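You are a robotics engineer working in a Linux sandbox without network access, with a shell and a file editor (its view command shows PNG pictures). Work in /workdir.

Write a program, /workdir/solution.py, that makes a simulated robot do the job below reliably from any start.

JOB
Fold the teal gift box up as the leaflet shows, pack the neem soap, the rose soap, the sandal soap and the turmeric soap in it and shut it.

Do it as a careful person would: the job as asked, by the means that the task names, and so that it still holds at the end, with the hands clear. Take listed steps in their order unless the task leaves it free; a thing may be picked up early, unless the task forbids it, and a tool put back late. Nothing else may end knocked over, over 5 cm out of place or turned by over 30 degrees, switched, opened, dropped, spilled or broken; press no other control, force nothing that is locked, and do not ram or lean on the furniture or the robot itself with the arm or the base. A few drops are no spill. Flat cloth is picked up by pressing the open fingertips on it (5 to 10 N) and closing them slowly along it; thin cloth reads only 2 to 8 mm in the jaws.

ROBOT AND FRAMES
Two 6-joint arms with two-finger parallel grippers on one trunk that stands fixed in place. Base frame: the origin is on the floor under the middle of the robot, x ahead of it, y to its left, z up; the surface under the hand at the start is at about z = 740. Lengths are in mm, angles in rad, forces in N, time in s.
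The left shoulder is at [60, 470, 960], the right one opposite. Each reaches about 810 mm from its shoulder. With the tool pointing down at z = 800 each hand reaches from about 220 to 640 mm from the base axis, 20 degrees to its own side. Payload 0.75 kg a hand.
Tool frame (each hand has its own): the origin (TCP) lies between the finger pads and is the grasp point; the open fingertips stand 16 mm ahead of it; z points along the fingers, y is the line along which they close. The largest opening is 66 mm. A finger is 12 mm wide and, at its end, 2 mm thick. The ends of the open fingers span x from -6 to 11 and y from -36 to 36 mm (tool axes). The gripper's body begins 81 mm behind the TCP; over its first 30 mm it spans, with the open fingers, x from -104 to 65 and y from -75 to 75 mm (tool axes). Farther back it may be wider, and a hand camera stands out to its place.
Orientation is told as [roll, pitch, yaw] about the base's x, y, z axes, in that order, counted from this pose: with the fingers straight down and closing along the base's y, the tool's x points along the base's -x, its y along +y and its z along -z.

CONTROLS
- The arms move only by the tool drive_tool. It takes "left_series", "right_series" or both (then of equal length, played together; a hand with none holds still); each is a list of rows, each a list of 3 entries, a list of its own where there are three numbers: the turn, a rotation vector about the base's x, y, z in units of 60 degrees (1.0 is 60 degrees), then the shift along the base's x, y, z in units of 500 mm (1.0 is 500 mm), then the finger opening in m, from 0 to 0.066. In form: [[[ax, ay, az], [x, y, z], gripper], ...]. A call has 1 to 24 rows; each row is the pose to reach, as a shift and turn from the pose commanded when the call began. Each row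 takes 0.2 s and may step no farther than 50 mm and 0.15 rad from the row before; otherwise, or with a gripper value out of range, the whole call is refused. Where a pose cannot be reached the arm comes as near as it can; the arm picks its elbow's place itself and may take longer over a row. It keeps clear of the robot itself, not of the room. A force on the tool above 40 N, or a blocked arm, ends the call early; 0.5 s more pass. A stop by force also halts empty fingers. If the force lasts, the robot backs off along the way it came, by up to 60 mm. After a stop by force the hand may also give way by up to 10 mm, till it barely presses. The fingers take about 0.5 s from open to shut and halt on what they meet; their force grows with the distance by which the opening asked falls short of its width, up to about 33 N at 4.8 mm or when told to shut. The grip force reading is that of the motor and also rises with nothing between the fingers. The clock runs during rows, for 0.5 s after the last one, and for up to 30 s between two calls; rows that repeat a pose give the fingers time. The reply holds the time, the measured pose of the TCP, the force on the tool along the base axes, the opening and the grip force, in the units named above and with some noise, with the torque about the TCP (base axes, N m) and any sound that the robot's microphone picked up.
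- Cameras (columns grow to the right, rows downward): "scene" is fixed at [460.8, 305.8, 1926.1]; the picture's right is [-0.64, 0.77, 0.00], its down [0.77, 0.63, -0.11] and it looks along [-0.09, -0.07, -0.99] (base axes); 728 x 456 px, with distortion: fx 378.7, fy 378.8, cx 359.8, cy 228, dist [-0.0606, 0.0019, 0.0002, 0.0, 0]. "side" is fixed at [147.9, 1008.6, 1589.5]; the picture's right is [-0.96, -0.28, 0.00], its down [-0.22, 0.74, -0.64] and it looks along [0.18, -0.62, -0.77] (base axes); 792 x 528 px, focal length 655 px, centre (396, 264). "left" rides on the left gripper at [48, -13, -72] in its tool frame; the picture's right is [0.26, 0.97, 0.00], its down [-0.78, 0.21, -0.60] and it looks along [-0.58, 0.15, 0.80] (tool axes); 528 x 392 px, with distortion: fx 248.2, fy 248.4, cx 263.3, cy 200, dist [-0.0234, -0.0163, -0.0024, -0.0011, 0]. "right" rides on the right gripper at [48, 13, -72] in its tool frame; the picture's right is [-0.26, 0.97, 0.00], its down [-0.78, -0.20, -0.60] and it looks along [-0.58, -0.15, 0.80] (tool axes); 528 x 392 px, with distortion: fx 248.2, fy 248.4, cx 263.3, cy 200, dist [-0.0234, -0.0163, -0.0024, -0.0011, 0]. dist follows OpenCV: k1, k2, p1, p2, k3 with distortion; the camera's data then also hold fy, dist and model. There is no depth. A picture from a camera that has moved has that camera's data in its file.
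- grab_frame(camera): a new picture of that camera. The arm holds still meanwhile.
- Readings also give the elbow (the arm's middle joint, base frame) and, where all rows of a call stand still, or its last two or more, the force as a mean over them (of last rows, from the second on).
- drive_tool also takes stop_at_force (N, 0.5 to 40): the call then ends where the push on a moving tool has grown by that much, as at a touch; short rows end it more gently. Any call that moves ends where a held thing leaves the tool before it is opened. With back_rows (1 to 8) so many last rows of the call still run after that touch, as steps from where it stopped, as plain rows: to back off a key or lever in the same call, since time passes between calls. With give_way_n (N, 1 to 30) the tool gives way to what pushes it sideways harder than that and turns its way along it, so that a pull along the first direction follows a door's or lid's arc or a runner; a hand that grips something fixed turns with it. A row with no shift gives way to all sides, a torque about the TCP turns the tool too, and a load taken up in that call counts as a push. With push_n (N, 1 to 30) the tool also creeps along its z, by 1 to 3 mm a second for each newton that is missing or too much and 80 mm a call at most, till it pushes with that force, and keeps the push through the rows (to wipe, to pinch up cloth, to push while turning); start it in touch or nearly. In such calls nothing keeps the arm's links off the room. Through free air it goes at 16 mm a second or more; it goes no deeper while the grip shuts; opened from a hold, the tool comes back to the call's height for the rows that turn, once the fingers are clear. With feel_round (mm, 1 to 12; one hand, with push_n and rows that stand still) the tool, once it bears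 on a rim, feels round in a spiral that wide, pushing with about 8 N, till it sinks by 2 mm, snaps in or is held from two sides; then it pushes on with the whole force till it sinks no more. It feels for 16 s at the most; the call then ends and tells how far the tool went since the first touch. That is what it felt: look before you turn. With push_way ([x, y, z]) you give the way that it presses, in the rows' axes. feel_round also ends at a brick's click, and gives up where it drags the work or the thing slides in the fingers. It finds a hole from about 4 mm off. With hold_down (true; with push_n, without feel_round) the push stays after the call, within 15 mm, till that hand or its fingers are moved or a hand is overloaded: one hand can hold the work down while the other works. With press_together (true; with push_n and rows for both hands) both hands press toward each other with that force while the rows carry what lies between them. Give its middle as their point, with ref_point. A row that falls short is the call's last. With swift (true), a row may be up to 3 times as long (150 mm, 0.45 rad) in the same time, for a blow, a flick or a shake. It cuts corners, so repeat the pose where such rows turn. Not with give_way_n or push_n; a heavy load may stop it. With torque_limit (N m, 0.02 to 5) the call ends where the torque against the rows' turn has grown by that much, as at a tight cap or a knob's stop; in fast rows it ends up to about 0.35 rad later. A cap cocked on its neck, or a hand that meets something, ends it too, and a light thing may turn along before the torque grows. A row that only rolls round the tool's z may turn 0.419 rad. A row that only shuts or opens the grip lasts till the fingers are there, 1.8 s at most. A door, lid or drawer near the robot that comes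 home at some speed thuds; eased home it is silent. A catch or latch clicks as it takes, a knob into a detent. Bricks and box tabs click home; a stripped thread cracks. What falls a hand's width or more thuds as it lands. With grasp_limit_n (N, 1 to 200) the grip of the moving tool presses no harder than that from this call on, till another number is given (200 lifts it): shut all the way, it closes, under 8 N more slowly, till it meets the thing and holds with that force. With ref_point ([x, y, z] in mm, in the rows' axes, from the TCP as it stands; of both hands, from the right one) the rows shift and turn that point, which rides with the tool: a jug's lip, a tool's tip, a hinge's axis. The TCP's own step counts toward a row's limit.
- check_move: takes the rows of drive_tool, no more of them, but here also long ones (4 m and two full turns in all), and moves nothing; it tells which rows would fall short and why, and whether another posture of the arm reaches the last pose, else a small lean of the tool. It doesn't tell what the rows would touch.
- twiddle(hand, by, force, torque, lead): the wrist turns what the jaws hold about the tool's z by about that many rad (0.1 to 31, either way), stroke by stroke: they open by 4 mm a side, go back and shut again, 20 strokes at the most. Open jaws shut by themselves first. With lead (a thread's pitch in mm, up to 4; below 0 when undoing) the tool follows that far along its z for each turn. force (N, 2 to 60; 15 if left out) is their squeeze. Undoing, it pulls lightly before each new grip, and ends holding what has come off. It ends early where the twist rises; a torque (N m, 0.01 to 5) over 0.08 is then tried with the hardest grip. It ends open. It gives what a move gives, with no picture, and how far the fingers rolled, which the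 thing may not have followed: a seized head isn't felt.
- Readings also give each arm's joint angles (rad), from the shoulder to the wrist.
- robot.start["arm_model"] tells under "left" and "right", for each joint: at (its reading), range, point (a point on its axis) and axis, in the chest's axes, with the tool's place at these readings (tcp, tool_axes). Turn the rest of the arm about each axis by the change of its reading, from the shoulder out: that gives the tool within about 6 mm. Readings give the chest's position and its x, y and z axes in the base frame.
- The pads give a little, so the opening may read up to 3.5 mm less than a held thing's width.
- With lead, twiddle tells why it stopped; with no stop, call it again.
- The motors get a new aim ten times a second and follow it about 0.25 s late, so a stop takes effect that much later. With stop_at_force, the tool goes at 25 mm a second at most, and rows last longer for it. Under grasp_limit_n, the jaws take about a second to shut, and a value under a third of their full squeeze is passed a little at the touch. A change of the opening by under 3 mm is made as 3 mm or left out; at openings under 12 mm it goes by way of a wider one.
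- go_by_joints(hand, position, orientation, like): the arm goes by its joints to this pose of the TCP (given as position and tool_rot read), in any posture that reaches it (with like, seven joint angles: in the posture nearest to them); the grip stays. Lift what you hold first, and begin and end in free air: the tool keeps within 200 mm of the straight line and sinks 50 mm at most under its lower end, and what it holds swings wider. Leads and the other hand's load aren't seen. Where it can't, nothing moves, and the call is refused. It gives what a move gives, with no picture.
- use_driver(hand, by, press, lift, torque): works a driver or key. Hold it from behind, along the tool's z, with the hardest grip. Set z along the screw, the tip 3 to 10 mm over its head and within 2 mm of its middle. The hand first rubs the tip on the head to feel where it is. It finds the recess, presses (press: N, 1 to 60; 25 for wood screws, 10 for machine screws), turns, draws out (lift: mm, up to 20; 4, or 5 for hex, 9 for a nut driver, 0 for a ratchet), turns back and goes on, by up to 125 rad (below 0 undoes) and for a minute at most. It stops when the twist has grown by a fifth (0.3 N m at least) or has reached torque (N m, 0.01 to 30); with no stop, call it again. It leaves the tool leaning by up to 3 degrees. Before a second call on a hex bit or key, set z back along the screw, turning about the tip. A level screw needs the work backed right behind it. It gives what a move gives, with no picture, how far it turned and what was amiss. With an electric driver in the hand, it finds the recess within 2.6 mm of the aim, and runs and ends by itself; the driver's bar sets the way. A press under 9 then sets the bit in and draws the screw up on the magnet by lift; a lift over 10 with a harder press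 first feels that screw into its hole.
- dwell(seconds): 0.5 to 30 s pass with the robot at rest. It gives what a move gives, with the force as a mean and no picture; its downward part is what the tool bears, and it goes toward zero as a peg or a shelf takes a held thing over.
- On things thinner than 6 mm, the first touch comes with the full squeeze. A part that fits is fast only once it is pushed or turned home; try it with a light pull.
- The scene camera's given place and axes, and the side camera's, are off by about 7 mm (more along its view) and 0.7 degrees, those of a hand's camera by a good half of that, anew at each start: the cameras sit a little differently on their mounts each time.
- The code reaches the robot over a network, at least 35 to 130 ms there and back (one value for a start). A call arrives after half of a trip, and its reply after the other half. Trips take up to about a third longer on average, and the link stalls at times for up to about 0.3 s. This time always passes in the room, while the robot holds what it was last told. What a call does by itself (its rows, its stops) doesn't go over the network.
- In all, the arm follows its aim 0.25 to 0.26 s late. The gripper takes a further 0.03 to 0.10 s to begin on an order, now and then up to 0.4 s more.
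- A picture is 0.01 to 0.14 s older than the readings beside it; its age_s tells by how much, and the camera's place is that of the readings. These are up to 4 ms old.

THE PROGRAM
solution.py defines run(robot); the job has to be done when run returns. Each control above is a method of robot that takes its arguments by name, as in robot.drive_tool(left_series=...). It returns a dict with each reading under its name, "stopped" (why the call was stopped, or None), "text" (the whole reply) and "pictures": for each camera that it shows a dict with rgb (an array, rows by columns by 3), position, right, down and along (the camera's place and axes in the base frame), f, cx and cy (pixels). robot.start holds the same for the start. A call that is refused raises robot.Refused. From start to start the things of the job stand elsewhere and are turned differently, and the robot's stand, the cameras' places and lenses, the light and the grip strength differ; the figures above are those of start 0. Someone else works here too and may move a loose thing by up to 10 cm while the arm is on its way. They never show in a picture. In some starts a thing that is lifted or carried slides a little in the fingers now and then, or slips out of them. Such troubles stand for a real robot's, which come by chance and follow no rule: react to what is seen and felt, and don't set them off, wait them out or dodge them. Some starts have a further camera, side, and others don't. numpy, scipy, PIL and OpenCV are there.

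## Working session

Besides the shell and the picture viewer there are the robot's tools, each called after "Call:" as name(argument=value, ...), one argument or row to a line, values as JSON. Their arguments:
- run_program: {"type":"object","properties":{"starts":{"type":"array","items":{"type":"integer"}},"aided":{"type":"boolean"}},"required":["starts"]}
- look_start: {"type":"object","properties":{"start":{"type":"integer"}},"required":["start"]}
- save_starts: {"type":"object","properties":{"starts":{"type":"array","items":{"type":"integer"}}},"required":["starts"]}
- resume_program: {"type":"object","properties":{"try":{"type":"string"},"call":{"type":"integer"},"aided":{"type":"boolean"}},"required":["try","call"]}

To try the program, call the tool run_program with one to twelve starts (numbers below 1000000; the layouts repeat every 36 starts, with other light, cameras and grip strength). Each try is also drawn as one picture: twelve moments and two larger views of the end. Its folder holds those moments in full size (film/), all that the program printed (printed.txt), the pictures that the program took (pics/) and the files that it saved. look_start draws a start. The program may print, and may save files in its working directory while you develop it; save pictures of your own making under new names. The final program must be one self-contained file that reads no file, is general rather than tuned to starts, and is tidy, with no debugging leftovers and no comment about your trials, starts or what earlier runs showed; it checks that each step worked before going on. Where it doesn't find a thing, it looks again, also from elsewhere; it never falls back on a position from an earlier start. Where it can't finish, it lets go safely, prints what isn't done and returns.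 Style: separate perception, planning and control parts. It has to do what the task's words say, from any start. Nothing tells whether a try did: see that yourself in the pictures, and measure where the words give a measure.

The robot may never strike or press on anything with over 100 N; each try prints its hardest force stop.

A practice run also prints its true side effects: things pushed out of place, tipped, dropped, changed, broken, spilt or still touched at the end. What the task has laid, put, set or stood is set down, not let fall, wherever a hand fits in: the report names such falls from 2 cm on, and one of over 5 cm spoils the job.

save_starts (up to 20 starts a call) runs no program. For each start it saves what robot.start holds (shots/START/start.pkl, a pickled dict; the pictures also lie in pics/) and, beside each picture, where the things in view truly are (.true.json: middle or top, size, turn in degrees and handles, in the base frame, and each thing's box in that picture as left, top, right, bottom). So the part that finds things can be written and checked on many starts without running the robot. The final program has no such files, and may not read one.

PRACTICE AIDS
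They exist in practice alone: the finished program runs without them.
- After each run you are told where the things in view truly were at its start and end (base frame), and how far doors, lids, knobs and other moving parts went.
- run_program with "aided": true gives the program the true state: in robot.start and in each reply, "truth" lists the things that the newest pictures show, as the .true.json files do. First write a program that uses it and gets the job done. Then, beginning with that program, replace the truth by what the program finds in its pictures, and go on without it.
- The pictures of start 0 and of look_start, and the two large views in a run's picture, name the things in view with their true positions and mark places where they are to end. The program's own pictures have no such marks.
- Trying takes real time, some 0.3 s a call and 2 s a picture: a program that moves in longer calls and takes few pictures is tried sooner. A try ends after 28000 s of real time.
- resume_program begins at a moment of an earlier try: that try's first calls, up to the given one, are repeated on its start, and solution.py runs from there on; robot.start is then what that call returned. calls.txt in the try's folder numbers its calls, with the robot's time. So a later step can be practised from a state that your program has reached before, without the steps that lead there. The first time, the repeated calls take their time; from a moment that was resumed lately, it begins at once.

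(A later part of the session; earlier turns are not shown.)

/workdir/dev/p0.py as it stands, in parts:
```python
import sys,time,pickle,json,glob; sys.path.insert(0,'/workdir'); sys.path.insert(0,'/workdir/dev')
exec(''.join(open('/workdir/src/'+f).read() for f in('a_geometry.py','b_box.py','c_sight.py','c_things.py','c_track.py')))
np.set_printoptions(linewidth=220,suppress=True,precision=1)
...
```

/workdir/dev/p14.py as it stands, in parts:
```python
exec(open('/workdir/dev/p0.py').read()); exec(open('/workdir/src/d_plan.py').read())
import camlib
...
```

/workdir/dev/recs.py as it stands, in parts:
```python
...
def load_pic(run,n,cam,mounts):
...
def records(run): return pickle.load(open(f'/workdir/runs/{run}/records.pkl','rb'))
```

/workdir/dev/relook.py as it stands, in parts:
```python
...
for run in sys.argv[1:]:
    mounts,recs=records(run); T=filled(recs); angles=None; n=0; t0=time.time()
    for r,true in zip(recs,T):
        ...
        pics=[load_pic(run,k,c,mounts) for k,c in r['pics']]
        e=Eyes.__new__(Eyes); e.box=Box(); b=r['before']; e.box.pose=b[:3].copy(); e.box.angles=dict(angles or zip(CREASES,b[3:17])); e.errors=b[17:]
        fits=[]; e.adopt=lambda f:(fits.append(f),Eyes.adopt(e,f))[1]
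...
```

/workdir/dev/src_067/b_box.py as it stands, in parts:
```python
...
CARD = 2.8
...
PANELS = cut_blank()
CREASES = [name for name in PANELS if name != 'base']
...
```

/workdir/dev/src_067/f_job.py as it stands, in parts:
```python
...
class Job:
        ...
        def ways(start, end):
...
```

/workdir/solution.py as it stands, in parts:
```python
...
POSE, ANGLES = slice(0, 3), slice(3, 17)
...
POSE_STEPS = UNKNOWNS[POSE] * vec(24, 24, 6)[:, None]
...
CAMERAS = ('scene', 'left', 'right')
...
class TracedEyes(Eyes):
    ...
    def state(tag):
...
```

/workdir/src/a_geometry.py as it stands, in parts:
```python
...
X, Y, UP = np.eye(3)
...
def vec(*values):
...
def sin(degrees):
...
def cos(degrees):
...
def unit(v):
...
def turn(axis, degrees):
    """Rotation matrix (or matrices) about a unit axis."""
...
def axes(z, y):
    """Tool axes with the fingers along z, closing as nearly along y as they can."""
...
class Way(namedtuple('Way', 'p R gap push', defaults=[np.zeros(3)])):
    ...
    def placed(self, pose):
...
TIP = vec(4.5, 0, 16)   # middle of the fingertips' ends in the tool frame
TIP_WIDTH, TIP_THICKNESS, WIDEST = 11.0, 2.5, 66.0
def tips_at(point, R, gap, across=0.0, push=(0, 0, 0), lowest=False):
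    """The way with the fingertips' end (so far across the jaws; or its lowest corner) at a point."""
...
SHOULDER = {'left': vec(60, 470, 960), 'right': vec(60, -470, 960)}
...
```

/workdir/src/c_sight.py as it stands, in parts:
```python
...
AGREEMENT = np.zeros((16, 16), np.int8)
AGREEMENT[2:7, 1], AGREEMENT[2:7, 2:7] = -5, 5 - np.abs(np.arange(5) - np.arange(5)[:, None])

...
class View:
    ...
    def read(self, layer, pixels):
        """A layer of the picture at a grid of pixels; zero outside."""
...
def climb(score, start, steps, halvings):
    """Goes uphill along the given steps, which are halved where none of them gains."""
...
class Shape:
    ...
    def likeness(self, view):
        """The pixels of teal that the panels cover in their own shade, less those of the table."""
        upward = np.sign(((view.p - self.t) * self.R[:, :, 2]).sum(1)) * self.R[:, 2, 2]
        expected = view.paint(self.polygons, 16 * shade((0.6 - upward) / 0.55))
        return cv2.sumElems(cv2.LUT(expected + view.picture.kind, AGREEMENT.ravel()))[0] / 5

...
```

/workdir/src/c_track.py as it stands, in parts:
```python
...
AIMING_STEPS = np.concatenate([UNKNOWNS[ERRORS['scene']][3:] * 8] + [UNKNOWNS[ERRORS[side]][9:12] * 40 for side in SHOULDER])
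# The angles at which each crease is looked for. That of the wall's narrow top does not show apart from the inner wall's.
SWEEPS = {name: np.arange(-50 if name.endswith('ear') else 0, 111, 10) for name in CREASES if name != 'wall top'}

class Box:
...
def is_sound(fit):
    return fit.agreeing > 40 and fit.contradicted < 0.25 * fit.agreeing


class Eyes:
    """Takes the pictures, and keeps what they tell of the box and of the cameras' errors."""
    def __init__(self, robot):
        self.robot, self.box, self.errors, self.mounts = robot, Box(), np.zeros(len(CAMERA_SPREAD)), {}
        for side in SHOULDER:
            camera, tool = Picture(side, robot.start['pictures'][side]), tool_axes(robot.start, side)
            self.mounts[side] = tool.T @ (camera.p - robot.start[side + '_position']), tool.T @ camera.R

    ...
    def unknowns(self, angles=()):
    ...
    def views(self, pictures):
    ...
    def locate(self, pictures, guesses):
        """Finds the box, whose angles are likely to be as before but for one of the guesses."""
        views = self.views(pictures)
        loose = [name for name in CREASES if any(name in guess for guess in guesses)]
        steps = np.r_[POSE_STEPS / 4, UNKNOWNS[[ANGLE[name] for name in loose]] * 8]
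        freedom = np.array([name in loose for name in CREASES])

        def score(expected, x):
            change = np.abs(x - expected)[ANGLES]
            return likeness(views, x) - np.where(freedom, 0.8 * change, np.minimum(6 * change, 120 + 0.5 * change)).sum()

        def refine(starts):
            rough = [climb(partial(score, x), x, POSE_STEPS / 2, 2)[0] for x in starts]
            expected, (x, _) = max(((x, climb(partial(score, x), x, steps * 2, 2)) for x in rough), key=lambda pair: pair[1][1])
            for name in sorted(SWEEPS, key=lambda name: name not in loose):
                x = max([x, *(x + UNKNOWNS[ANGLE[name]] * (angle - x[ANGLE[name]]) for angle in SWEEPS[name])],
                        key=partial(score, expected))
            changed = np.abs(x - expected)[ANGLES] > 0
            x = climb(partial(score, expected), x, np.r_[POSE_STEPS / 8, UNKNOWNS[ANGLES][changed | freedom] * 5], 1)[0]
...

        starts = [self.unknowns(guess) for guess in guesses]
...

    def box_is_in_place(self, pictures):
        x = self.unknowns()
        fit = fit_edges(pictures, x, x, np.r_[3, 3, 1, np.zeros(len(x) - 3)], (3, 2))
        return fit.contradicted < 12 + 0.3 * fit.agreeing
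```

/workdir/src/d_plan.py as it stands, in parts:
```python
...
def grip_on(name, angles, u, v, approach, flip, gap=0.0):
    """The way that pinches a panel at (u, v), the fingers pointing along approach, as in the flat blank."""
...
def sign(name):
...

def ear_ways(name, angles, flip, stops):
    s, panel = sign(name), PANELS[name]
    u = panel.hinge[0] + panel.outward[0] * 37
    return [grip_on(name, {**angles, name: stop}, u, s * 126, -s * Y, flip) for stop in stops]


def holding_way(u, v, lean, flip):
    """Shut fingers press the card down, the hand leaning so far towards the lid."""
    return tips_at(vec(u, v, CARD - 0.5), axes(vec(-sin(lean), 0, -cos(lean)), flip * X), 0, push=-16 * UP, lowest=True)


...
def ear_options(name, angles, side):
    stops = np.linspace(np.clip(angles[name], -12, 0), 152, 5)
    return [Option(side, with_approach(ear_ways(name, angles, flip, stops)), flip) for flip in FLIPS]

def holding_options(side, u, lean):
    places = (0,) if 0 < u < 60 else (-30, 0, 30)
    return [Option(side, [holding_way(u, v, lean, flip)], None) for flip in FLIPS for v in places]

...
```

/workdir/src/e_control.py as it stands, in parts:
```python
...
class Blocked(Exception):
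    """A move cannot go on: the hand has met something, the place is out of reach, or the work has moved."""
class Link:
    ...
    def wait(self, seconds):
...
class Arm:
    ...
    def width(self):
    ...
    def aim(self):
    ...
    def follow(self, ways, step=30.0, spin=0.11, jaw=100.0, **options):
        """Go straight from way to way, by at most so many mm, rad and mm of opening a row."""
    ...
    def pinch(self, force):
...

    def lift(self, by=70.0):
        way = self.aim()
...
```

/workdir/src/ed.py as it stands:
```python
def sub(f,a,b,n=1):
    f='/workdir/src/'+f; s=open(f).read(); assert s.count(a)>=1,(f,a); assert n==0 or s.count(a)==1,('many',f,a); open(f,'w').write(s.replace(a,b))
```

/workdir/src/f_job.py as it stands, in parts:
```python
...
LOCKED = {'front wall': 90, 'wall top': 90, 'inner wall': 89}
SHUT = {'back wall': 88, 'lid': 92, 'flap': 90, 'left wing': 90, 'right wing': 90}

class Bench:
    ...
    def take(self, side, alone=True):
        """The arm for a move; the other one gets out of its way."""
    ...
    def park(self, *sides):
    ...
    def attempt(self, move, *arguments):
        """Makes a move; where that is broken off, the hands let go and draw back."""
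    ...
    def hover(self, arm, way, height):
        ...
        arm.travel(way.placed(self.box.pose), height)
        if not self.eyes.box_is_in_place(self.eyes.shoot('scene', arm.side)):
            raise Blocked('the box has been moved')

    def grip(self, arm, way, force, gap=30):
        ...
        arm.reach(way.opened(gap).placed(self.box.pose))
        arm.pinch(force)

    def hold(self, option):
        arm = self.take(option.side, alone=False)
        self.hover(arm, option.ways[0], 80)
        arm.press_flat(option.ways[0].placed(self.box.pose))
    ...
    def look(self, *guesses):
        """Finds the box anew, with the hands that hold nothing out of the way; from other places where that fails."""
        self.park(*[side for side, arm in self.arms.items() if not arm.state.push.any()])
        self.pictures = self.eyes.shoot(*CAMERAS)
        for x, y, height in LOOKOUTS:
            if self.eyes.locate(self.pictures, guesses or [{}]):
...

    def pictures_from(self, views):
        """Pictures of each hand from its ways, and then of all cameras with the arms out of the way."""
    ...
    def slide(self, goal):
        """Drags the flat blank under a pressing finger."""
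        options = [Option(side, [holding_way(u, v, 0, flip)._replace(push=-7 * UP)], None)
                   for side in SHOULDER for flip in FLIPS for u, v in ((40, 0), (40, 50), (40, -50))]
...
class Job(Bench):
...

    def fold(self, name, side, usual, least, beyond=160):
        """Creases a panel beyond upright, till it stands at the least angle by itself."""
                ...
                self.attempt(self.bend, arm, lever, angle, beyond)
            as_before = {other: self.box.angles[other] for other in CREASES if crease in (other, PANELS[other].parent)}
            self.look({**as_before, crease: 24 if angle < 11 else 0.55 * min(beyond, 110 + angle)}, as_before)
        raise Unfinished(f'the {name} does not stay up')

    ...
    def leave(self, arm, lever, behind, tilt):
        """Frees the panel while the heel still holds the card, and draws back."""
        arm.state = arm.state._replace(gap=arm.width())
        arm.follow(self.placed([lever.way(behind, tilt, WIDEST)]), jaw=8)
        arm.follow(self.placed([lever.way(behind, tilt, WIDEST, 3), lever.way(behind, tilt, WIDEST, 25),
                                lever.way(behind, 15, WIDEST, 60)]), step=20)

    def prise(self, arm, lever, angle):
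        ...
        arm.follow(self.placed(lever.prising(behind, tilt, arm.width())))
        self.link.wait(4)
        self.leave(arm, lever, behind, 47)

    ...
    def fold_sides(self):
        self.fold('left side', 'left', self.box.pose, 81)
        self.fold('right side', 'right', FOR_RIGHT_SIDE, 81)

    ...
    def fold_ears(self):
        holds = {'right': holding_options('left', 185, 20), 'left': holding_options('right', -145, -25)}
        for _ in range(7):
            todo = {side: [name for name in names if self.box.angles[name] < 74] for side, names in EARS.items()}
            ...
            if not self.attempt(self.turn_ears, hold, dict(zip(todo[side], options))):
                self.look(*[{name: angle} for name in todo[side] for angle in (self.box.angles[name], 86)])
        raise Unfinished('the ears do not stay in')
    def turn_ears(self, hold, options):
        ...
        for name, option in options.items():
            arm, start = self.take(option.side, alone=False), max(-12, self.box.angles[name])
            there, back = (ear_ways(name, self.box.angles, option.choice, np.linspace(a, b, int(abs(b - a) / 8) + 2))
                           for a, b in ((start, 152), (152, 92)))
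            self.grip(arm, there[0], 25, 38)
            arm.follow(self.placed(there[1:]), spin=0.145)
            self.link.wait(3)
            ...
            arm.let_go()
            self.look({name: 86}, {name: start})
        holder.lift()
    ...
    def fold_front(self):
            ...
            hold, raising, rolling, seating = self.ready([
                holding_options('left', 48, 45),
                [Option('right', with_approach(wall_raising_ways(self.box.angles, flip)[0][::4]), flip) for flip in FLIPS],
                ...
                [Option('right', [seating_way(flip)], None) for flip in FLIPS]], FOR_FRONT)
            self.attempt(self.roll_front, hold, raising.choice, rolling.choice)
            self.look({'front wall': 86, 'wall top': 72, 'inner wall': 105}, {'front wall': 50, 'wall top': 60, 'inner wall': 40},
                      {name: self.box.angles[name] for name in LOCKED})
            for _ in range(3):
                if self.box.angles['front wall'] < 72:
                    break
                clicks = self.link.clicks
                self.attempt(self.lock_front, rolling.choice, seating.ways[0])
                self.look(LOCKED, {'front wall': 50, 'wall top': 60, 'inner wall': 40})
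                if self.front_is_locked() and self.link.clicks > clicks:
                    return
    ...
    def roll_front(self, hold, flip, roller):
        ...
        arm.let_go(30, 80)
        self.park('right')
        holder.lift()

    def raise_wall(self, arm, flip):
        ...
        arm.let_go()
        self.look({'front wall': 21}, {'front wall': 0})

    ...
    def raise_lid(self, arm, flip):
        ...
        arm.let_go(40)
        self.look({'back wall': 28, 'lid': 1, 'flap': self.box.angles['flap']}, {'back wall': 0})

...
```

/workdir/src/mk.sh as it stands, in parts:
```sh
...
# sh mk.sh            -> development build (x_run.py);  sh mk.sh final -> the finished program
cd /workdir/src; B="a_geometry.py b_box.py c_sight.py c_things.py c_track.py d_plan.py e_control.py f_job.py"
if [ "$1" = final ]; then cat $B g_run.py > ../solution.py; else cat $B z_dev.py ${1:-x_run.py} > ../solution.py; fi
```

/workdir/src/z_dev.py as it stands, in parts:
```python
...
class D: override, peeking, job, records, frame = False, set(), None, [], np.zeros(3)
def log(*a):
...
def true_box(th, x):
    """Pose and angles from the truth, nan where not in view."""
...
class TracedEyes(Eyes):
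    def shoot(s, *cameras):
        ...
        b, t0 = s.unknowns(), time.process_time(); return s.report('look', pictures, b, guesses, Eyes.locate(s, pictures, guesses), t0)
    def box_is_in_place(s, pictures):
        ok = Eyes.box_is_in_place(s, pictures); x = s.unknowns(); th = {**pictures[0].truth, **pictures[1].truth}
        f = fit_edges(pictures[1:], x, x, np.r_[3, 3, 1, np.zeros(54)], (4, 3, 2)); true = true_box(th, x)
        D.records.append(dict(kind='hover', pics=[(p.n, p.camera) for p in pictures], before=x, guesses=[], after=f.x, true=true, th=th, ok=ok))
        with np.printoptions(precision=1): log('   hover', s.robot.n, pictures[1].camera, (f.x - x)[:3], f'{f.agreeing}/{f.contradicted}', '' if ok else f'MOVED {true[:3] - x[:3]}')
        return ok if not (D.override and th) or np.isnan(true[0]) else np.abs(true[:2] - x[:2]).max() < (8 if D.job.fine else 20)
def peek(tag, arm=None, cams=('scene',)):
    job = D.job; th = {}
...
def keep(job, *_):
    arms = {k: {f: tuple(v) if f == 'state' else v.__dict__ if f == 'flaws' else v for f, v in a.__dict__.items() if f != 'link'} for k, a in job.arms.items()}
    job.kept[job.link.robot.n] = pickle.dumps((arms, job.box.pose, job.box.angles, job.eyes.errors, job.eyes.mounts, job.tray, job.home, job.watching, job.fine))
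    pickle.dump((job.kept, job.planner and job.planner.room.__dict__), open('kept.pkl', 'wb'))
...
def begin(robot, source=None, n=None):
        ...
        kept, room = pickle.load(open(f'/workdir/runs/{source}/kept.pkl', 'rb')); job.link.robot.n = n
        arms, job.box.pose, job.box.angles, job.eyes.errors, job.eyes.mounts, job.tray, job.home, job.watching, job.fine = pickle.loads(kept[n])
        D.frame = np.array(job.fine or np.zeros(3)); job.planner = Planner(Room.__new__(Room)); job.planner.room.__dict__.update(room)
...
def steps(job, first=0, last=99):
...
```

View /tmp/look.png

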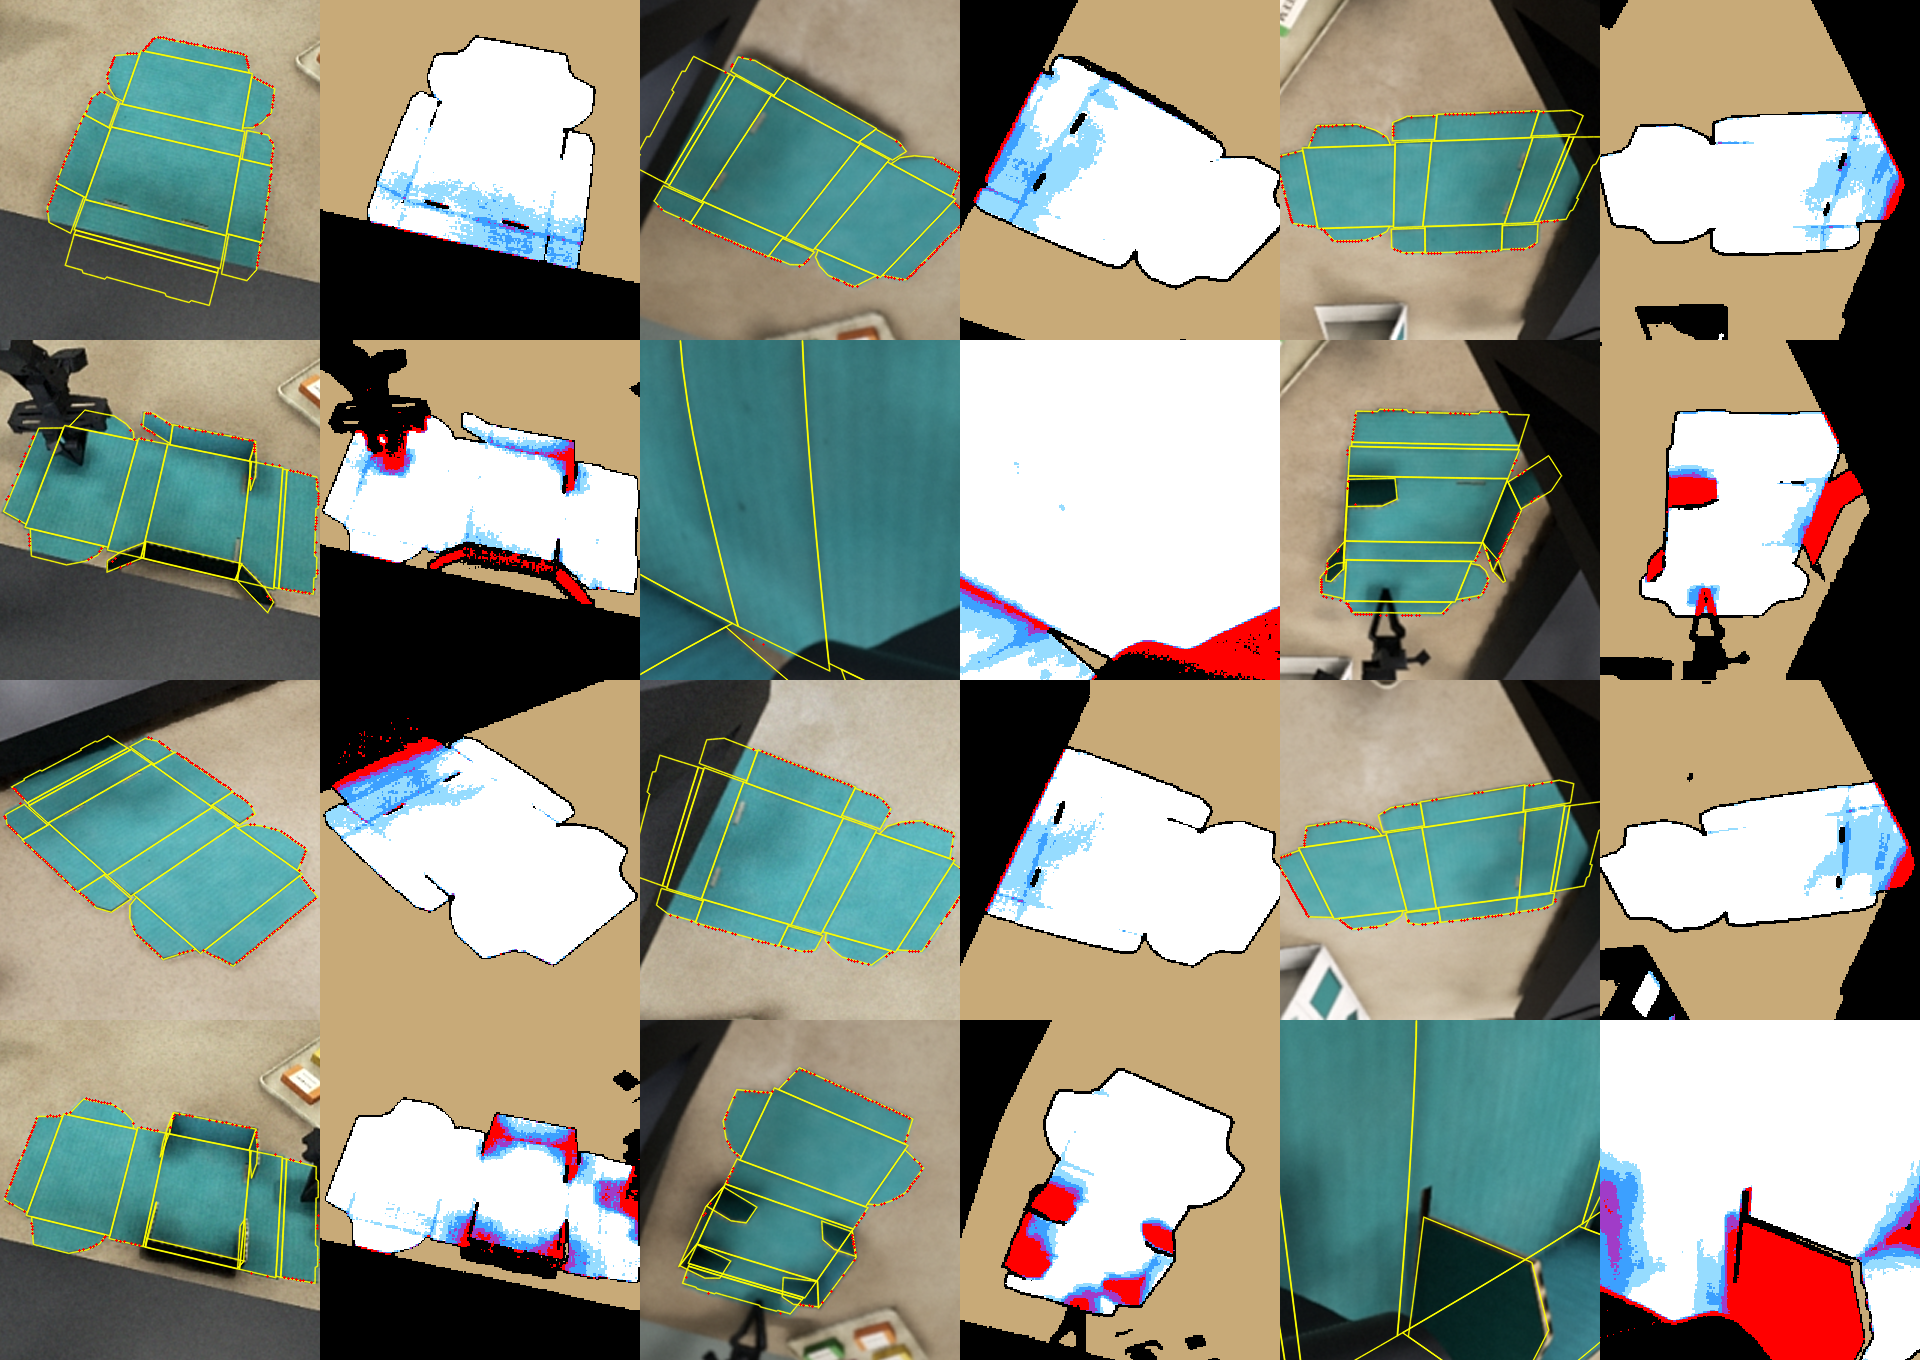

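```bash
cd /workdir/src; python3 - <<'E'
from ed import sub
sub('c_sight.py','-5, 5 - np.abs(np.arange(5)','-7, 7 - np.abs(np.arange(5)')
sub('c_sight.py','AGREEMENT.ravel()))[0] / 5','AGREEMENT.ravel()))[0] / 7')
sub('c_track.py','''        freedom = np.array([name in loose for name in CREASES])
''','''        freedom = np.array([name in loose for name in CREASES])
        self.worked |= set(loose)
''')
sub('c_track.py',"for name in sorted(SWEEPS, key=lambda name: name not in loose):","for name in sorted(filter(self.worked.__contains__, SWEEPS), key=lambda name: name not in loose):")
sub('c_track.py','''        for side in SHOULDER:
            camera, tool''','''        self.worked = set()   # the creases that may no longer be flat
        for side in SHOULDER:
            camera, tool''')
E
cd ..; python3 - <<'E'
s=open('dev/relook.py').read()
s=s.replace("angles=None; n=0;","angles=None; worked=set(); n=0;").replace("e.errors=b[17:]","e.errors=b[17:]; e.worked=worked; pics=[p for p in pics if p.p[2]>900 or len(pics)>3]")
open('dev/relook.py','w').write(s)
E
(python3 dev/relook.py 072_start33 072_start6 072_start10 > /tmp/a.txt 2>&1 &  python3 dev/relook.py 072_start3 072_start19 > /tmp/b.txt 2>&1; wait); cat /tmp/a.txt /tmp/b.txt
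```

```text
072_start33 40 True 1 406/0 [-5.3 -0.4  0.4]
072_start33 21 looks 0.9 s each
072_start6 32 True 1 411/0 [ 3.7 -0.2  0.4]
072_start6 45 True 1 394/1 [4.6 0.6 0.5]
072_start6 371 True 1 239/0 [-0.8  0.9  0. ] lbe=77(87)
072_start6 392 True 1 243/3 [-1.   1.4  0. ] ls=92(78) lbe=86(93)
072_start6 414 True 1 239/4 [-0.8  1.  -0.2] ls=92(76) lbe=86(93)
072_start6 436 True 1 228/4 [-1.2  1.3 -0.3] ls=92(77)
072_start6 22 looks 0.9 s each
072_start10 7 looks 0.9 s each
rms [1.5 0.8 0.2 0.7 0.  1.7 0.4 0.6 0.6 3.8 1.5 2.4 0.8 0.8 1.8 1.4 0.4]
072_start3 32 True 1 450/2 [ 0.7 -3.9  0.3]
072_start3 45 True 1 404/3 [ 1.6 -4.   0.2]
072_start3 474 True 1 271/1 [-1.4  1.3 -0.1] iw=-14(3)
072_start3 488 True 1 280/2 [-1.   1.   0.1] iw=-15(3)
072_start3 504 True 1 303/2 [-1.3  1.2  0.1] iw=-12(4)
072_start3 526 False 2 163/59 [0.8 0.7 0.3] iw=-12(4)
072_start3 29 looks 1.1 s each
072_start19 31 True 1 435/0 [ 4.2 -0.7  0.2]
072_start19 44 True 1 431/4 [3.9 0.4 0.3]
072_start19 24 looks 0.8 s each
rms [1.2 1.8 0.2 1.8 0.  3.  0.9 0.9 0.7 1.4 1.3 1.9 0.8 1.1 3.  1.  1.1]
```

```bash
cd /workdir; grep -n look runs/072_start3/log.txt | sed -n '24,30p' | cut -c1-160; python3 dev/show_look.py 072_start3:474 072_start3:504 072_start3:526 072_start6:392
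```

```text
134:445 t846 look [338 -50  95] e [-0.6  1.3  0.1] 264/18  wt=17(16) iw=1(1) lfe=86(-35) 0.8s
139:460 t872 look [338 -35  94] e [-1.1  0.8 -0.1] 278/15  wt=35(23) iw=-14(1) lfe=86(-35) 0.8s
144:474 t897 look [339 -33  94] e [-1.2  1.3 -0.1] 286/16  wt=46(35) iw=-13(3) lfe=86(-35) 0.7s
148:488 t926 look [339 -56  94] e [-1.   0.9  0.1] 276/15  wt=45(35) iw=-14(3) lfe=86(-35) 0.3s
153:504 t955 look [342 -49  93] e [-1.2  1.2  0.1] 303/16  wt=52(60) iw=6(4) lfe=86(-35) 0.8s
160:526 t993 look [345 -50  93] e [0.4 0.8 0.3] 167/27  fw=25(21) 0.8s
167:552 t1033 look [256 432 -71] e [-27.3  15.6 -76. ] 14/383 UNSOUND fw=47(89) wt=60(81) iw=40(98) ls=86(80) rs=83(90) rfe=82(90) 13.9s
```

View /tmp/look.png

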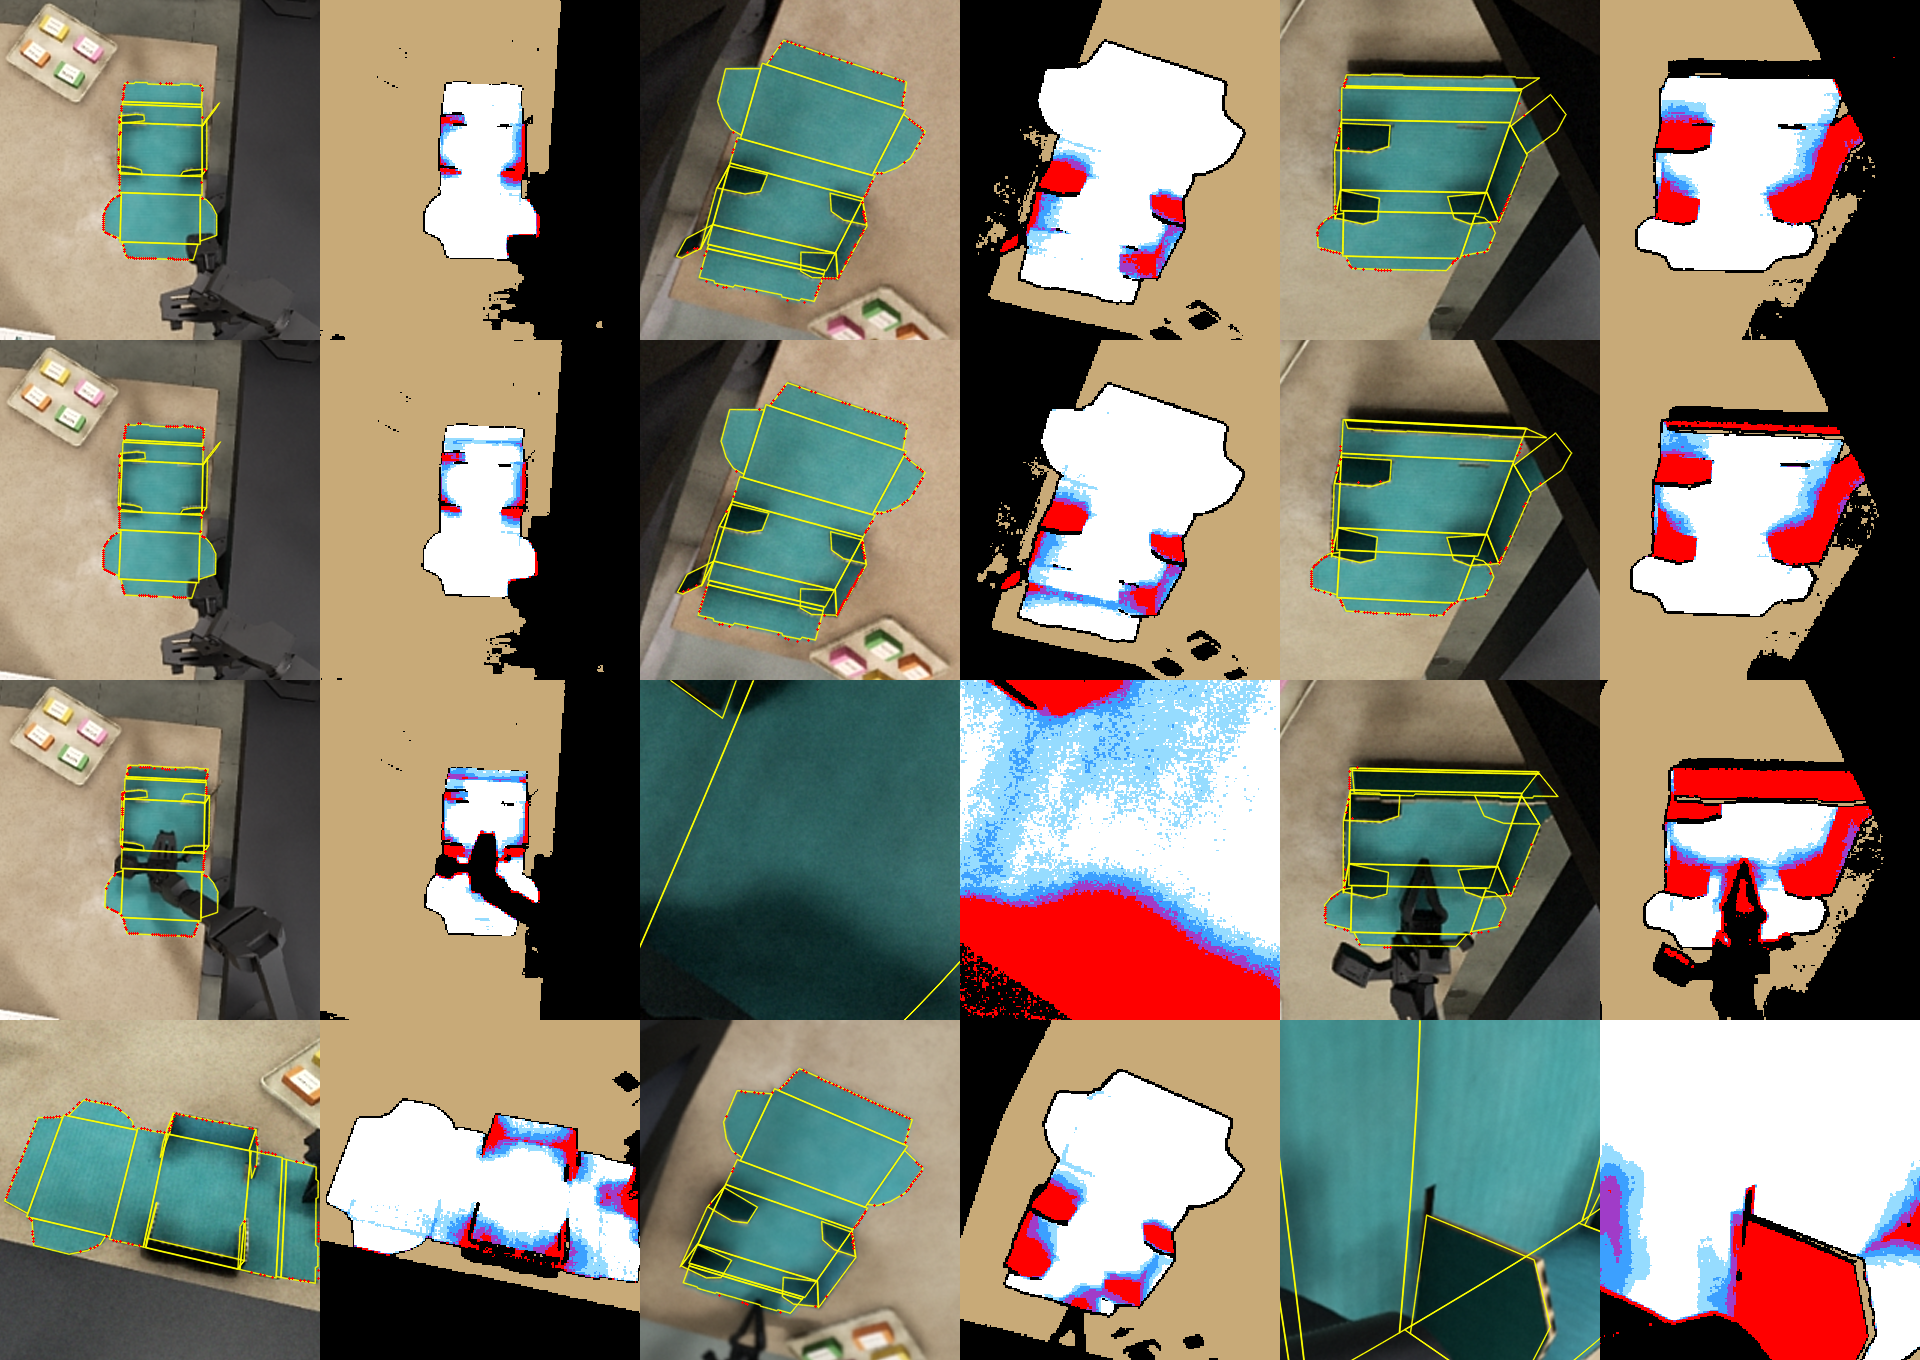

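```bash
cd /workdir/src; python3 - <<'E'
from ed import sub
sub('c_track.py','fit.contradicted < 0.25 * fit.agreeing','fit.contradicted < 0.5 * fit.agreeing')
sub('c_track.py','''# The angles at which each crease is looked for. That of the wall's narrow top does not show apart from the inner wall's.
SWEEPS = {name: np.arange(-50 if name.endswith('ear') else 0, 111, 10) for name in CREASES if name != 'wall top'}''',
'''SWEEPS = {name: np.arange(-50 if name.endswith('ear') else 0, 111, 10) for name in CREASES}   # where creases are looked for''')
s=open('c_track.py').read(); b=s.index('    def box_is_in_place')
s=s[:b]+'''    def box_is_in_place(self, pictures):
        x = self.unknowns()
        score = partial(likeness, self.views(pictures))
        best, value = climb(score, x, POSE_STEPS / 2, 2)
        return np.abs((best - x)[POSE] / (9, 9, 4)).max() < 1 or value < score(x) + 60
'''
open('c_track.py','w').write(s)
E
cd ..; cat > dev/rehover.py <<'E'
import sys
exec(open('/workdir/dev/recs.py').read())
rng=np.random.default_rng(0); res={d:[] for d in (0,12,20,40,100)}; gains=[]
for run in sys.argv[1:]:
    mounts,recs=records(run)
    for r in recs:
        if r['kind']!='hover': continue
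        pics=[load_pic(run,k,c,mounts) for k,c in r['pics'][:1]]
        for d in res:
            e=Eyes.__new__(Eyes); e.box=Box(); b=r['before']; e.box.pose=b[:3]+turn(UP,rng.uniform(0,360))@X*d; e.box.angles=dict(zip(CREASES,b[3:17])); e.errors=b[17:]
            ok=e.box_is_in_place(pics); res[d].append(ok)
            if d==0:
                x=e.unknowns(); sc=partial(likeness,e.views(pics)); best,v=climb(sc,x,POSE_STEPS/2,2); gains.append([*np.abs(best-x)[:3],v-sc(x),sc(x)])
                if not ok: print(run,r['pics'],(best-x)[:3],v-sc(x),r['true'][:3]-x[:3])
print({d:np.mean(v).round(2) for d,v in res.items()},len(res[0])); print(np.percentile(gains,[0,50,90,99,100],axis=0))
E
time python3 dev/rehover.py 072_start33 072_start6 072_start10 072_start3 072_start19
```

```text
{0: np.float64(1.0), 12: np.float64(0.05), 20: np.float64(0.0), 40: np.float64(0.0), 100: np.float64(0.0)} 117
[[    0.      0.      0.      0.   4273.9]
 [    0.      0.      0.      0.   7131.9]
 [    3.      3.      0.8    38.9 15333.4]
 [    3.      3.      0.8    98.6 19748. ]
 [    3.      3.      0.8   201.6 20400.3]]
real	0m49.360s
user	0m51.858s
sys	0m7.502s
```

```bash
cd /workdir/src; python3 - <<'E'
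from ed import sub
sub('f_job.py',"self.eyes.shoot('scene', arm.side)):\n            raise Blocked('the box","self.eyes.shoot('scene')):\n            raise Blocked('the box")
sub('f_job.py','''        arm.pinch(force)

''','''        arm.pinch(force)
        if not CARD / 2 < arm.width() < 2 * CARD:
            raise Blocked('the card is not between the fingers')

''')
sub('f_job.py','''        self.park(*[side for side, arm in self.arms.items() if not arm.state.push.any()])
        self.pictures = self.eyes.shoot(*CAMERAS)
''','''        free = [side for side, arm in self.arms.items() if not arm.state.push.any()]
        self.park(*free)
        self.pictures = self.eyes.shoot('scene', *free)
''')
sub('f_job.py','''    def fold(self, name, side, usual, least, beyond=160):''','''    def fold(self, name, side, usual, least, beyond):''')
sub('f_job.py','''            as_before = {other: self.box.angles[other] for other in CREASES if crease in (other, PANELS[other].parent)}
            self.look({**as_before, crease: 24 if angle < 11 else 0.55 * min(beyond, 110 + angle)}, as_before)
''','''            ears = [ear for ear in CREASES if PANELS[ear].parent == name]
            self.look(self.as_before(crease, *ears))
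''')
sub('f_job.py','''    def pictures_from(self, views):''','''    def as_before(self, *names):
        return {name: self.box.angles[name] for name in names}

    def pictures_from(self, views):''')
sub('f_job.py','''        """Frees the panel while the heel still holds the card, and draws back."""
        arm.state = arm.state._replace(gap=arm.width())
        arm.follow(self.placed([lever.way(behind, tilt, WIDEST)]), jaw=8)
        arm.follow(self.placed([lever.way(behind, tilt, WIDEST, 3), lever.way(behind, tilt, WIDEST, 25),
                                lever.way(behind, 15, WIDEST, 60)]), step=20)
''','''        """Frees the panel while the heel still holds the card; rocks the heel off it, for it may have dug in; and rises."""
        arm.state = arm.state._replace(gap=arm.width())
        arm.follow(self.placed([lever.way(behind, tilt, WIDEST)._replace(push=-9 * UP)]), jaw=8)
        arm.follow(self.placed([lever.way(behind, share * tilt, WIDEST, height)
                                for share, height in ((1, 0), (0.75, 0), (0.5, 0), (0.5, 3), (0.5, 25), (0.3, 60))]), step=20)
''')
sub('f_job.py','''        self.link.wait(4)
        self.leave(arm, lever, behind, lever.TILT)''','''        self.link.wait(6)
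        self.leave(arm, lever, behind, lever.TILT)''')
sub('f_job.py',"self.box.pose, 81)","self.box.pose, 76, 153)")
sub('f_job.py',"FOR_RIGHT_SIDE, 81)","FOR_RIGHT_SIDE, 76, 153)")
sub('f_job.py',"holding_options('left', 185, 20), 'left': holding_options('right', -145, -25)}\n        for _ in range(7):","holding_options('left', 185, 20, 9), 'left': holding_options('right', -145, -25, 9)}\n        for _ in range(8):")
sub('f_job.py',"holding_options('left', 48, 45)","holding_options('left', 48, 45, 16)")
sub('f_job.py',"self.look(*[{name: angle} for name in todo[side] for angle in (self.box.angles[name], 86)])","self.look(self.as_before(*todo[side]))")
sub('f_job.py','''            arm, start = self.take(option.side, alone=False), max(-12, self.box.angles[name])
            there, back = (ear_ways(name, self.box.angles, option.choice, np.linspace(a, b, int(abs(b - a) / 8) + 2))
                           for a, b in ((start, 152), (152, 92)))
            self.grip(arm, there[0], 25, 38)
''','''            arm, start = self.take(option.side, alone=False), self.box.angles[name]
            there, back = (ear_ways(name, self.box.angles, option.choice, np.linspace(a, b, int(abs(b - a) / 8) + 2), upright)
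                           for a, b, upright in ((start, 152, False), (152, 92, True)))
            self.grip(arm, there[0], 14, 38)
''')
sub('f_job.py',"self.look({name: 86}, {name: start})","self.look({name: 86, **self.as_before(PANELS[name].parent)})")
sub('d_plan.py','''def ear_ways(name, angles, flip, stops):
    s, panel = sign(name), PANELS[name]
    u = panel.hinge[0] + panel.outward[0] * 37
    return [grip_on(name, {**angles, name: stop}, u, s * 126, -s * Y, flip) for stop in stops]
''','''def ear_ways(name, angles, flip, stops, upright=False):
    """Turns an ear, and on the way stands its side upright."""
    s, panel = sign(name), PANELS[name]
    u = panel.hinge[0] + panel.outward[0] * 37
    sides = np.linspace(88 if upright else angles[panel.parent], 88, len(stops))
    return [grip_on(name, {**angles, name: stop, panel.parent: side}, u, s * 126, -s * Y, flip) for stop, side in zip(stops, sides)]
''')
sub('d_plan.py',"np.linspace(np.clip(angles[name], -12, 0), 152, 5)","np.linspace(angles[name], 152, 6)")
sub('d_plan.py','''def holding_way(u, v, lean, flip):''','''def holding_way(u, v, lean, flip, force):''')
sub('d_plan.py',"0, push=-16 * UP, lowest=True)","0, push=-force * UP, lowest=True)")
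sub('d_plan.py',"def holding_options(side, u, lean):","def holding_options(side, u, lean, force):")
sub('d_plan.py',"[holding_way(u, v, lean, flip)], None)","[holding_way(u, v, lean, flip, force)], None)")
sub('f_job.py',"holding_way(u, v, 0, flip)._replace(push=-7 * UP)","holding_way(u, v, 0, flip, 7)")
sub('e_control.py','''    def lift(self, by=70.0):''','''    def rock_off(self):
        """Eases a leaning fingertip towards upright where it stands, for it may have dug into the card."""
        way = self.aim()
        tip, axis = way.p + way.R @ TIP, unit(np.cross(UP, way.R[:, 2]))
        self.follow([tips_at(tip + UP / 2, turn(axis, angle) @ way.R, way.gap) for angle in (0, 8, 16, 24)])

    def lift(self, by=70.0):''')
sub('f_job.py','''        self.park('right')
        holder.lift()''','''        self.park('right')
        holder.rock_off()
        holder.lift()''')
sub('f_job.py','''            self.attempt(self.roll_front, hold, raising.choice, rolling.choice)
            self.look({'front wall': 86, 'wall top': 72, 'inner wall': 105}, {'front wall': 50, 'wall top': 60, 'inner wall': 40},
                      {name: self.box.angles[name] for name in LOCKED})
''','''            clicks = self.link.clicks
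            self.attempt(self.roll_front, hold, raising.choice, rolling.choice)
            self.look({'front wall': 86, 'wall top': 72, 'inner wall': 105}, SPRUNG, self.as_before(*LOCKED))
''')
sub('f_job.py','''                clicks = self.link.clicks
                self.attempt(self.lock_front, rolling.choice, seating.ways[0])
                self.look(LOCKED, {'front wall': 50, 'wall top': 60, 'inner wall': 40})
''','''                self.attempt(self.lock_front, rolling.choice, seating.ways[0])
                self.look(LOCKED, SPRUNG)
''')
sub('f_job.py',"SHUT = {","SPRUNG = {'front wall': 50, 'wall top': 60, 'inner wall': 40}\nSHUT = {")
sub('f_job.py',"self.look({'front wall': 21}, {'front wall': 0})","self.look({'front wall': 21})")
sub('f_job.py',"self.look({'back wall': 28, 'lid': 1, 'flap': self.box.angles['flap']}, {'back wall': 0})","self.look({'back wall': 28, **self.as_before('lid', 'flap')})")
# development hooks
s=open('z_dev.py').read(); a=s.index('    def box_is_in_place'); b=s.index('def peek(')
s=s[:a]+'''    def box_is_in_place(s, pictures):
        ok = Eyes.box_is_in_place(s, pictures)
        if not ok: x = s.unknowns(); log('   hover', s.robot.n, f'MOVED {true_box(pictures[0].truth, x)[:3] - x[:3]}')
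        return ok
'''+s[b:]
s=s.replace("job.watching, job.fine))","job.watching, job.fine, job.eyes.worked))").replace("job.watching, job.fine = pickle.loads(kept[n])","job.watching, job.fine, job.eyes.worked = pickle.loads(kept[n])")
open('z_dev.py','w').write(s)
E
cat > x_run.py <<'E'
def run(robot):
    D.peeking = {'roll_front', 'lock_front', 'close_lid', 'tuck_flap'}
    steps(begin(robot), 0, 99)
E
python3 - <<'E'
import numpy as np
exec(open('/workdir/src/a_geometry.py').read())
R=axes(vec(-sin(45),0,-cos(45)),X); ax=unit(np.cross(UP,R[:,2])); print((turn(ax,24)@R)[:,2])
E
cat mock.py | head -80
```

```text
[-0.35836795  0.         -0.93358043]
import os,sys,pickle,json,glob,runpy,numpy as np
sys.path.insert(0,'/workdir/dev')
import kin as K
from scipy.spatial.transform import Rotation as Rot
class Mock:
    class Refused(Exception): pass
    def __init__(s,n):
        s.start=pickle.load(open(f'/workdir/shots/{n}/start.pkl','rb')); s.th={}
        for f in glob.glob(f'/workdir/shots/{n}/pics/*.true.json'):
            for t in json.load(open(f))['things']: s.th[t['name']]=t
        s.r=dict(s.start); s.r['text']=''; s.t=0; s.calls=0; s.q={h:K.joints(s.r,h) for h in K.SH}; s.first=True; s.gap=99
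    def put(s,h,q):
        s.q[h]=q; p,R=K.fk(h,q); s.r[h+'_position']=p; s.r[h+'_tool_rot']=Rot.from_matrix(R@K.R0).as_euler('xyz'); s.r[h+'_joint angles']=np.insert(q*K.SG[h],2,0)
    def hull(s,h):
        grid=lambda xs,ys,zs:np.array([[x,y,z] for x in np.linspace(*xs) for y in np.linspace(*ys) for z in np.linspace(*zs)])
        if not hasattr(s,'H'): s.H=np.r_[grid((-37,25,4),(-75,75,9),(-72,-103,3)),grid((40,62,2),(-28,28,4),(-73,-93,2)),grid((-114,-40,5),(-22,22,3),(-96,-145,4)),grid((-35,35,4),(-40,40,4),(-103,-230,7)),grid((-15,15,2),(-40,40,3),(16,-60,4))]
        p,R=K.fk(h,s.q[h]); return p+s.H@R.T
    def drive_tool(s,**kw):
        from scipy.spatial import cKDTree
        for h in K.SH:
            ser=kw.get(h+'_series')
            if not ser: continue
            assert len(ser)<=24
            p0,R0=K.fk(h,s.q[h]); lp,lR=p0,R0; o='left' if h=='right' else 'right'; T=cKDTree(s.hull(o)); worst=[99,99]
            for a,d,g in ser:
                p=p0+np.array(d)*500; R=Rot.from_rotvec(np.array(a)*np.pi/3).as_matrix()@R0
                assert np.linalg.norm(p-lp)<50 and Rot.from_matrix(R@lR.T).magnitude()<0.15 and 0<=g<=0.066,(p-lp,Rot.from_matrix(R@lR.T).magnitude(),g)
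                q=K.ik(h,p,R,s.q[h])
                if K.margin(q)<0: print('MOCK out of reach',h,p,q); continue
                s.put(h,q); lp,lR=p,R; s.r[h+'_width']=max(g*1000,55) if kw.get('grasp_limit_n')==11 else max(g*1000,39) if getattr(s,'doing',0)=='pack_soap' else g*1000; P=s.hull(h)
                worst=np.minimum(worst,[T.query(P,distance_upper_bound=60)[0].min(),np.maximum(P[:,0]-183,P[:,2]-830).min()])
                if h=='right':
                    pts=s.G['chain'](h,q)[2]; A=np.linspace(pts[2],pts[3],8); A=A[A[:,1]<s.edge-20]; s.head=max(s.head,A[:,2].max(initial=0))
                s.bent=min(s.bent,(round(q[2]-.196,2),getattr(s,'doing','')))
            if worst[0]<18 or worst[1]<4: print('MOCK close',getattr(s,'doing',0),h,np.round(p),np.round(worst))
            n=len(ser)
        s.t+=0.5+0.2*n; s.calls+=1; s.r['time']=s.t; return dict(s.r)
    def dwell(s,seconds): assert 0.5<=seconds<=30; s.t+=seconds; return dict(s.r)
    def grab_frame(s,camera): return {'pictures':s.r['pictures'],'truth':[],'text':''}
def dry(n,verbose):
    m=Mock(n); G={}; exec(open('/workdir/solution.py').read(),G); Eyes,Job=G['Eyes'],G['Job']; place,vec=G['place'],G['vec']; th=m.th; J=[]; said=[]; m.G=G; m.head=0; m.bent=(9,''); m.edge=G['Room'](G['View'](G['Picture']('scene',m.start['pictures']['scene']),np.zeros(6))).right
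    b=th['teal gift box']; so=[v['centre'] for k,v in th.items() if k.endswith(' soap')]; t=th.get('guest soap tray',{'centre':np.mean(so,0),'yaw':45})
    S=dict(tray=np.array([*t['centre'][:2],t['yaw']%180],float),first=True,packed={}); scene=G['Picture']('scene',m.start['pictures']['scene'])
    Eyes.shoot=lambda s,*c:[scene]*len(c)
    def cal(s,p,search=False):
        if S['first']: s.box.pose=vec(*b['centre'][:2],b['yaw']+90.); S['first']=False
        return True
    def loc(s,p,g):
        s.box.angles.update({k:min(v,88) if 'side' in k else v for k,v in g[0].items()}); return True
    Eyes.calibrate,Eyes.locate,Eyes.box_is_in_place=cal,loc,lambda s,p:True
    G['find_tray']=lambda v:(S['tray'].copy(),1)
    G['find_soap']=lambda v,name,fl:(S['packed'].get(name,np.r_[place(S['tray'],vec(*[(42,52),(-42,52),(42,-52),(-42,-52)][list(G['SOAP_HUES']).index(name)],0))[:2],S['tray'][2]+90]),np.ones(1))
    def wrap(name,then):
        f=getattr(Job,name)
        def w(s,*a):
            m.doing=name
            try: f(s,*a)
            except G['Blocked'] as e: print('MOCK blocked',name,e,s.box.pose); raise
            then(s,*a)
        setattr(Job,name,w)
    def tray(s,stops): S['tray']=stops[-1]; said.append('T%d,%d'%tuple(stops[-1][:2]))
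    def soap(s,name,soap,down,off): S['packed'][name]=np.r_[place(s.box.pose,down.p-vec(0,off,0)+down.R@G['TIP'])[:2],s.box.pose[2]+90]
    def click(s,*a): s.link.clicks+=1
    wrap('slide_tray',tray); wrap('pack_soap',soap); wrap('lock_front',click)
    for k in('slide','carry','push_box'): wrap(k,lambda s,g,k=k:said.append(k[0]+'%d,%d,%d'%tuple(s.box.pose)))
    for k in('prise','bend','turn_ears','roll_front','close_lid'): wrap(k,lambda s,*a,k=k:said.append(k[0].upper()))
    G['Arm'].press_flat=G['Arm'].press
    G['print']=lambda *a:said.append(' '.join(a)[:60] if 'Not' in a[0] else 'ok')
    G['run'](m); print(n,m.calls,round(m.t),'head',round(m.head),*m.bent,*said)
if __name__=='__main__':
    os.chdir('/tmp')
    for n in sys.argv[1:]: dry(int(n),0)
```

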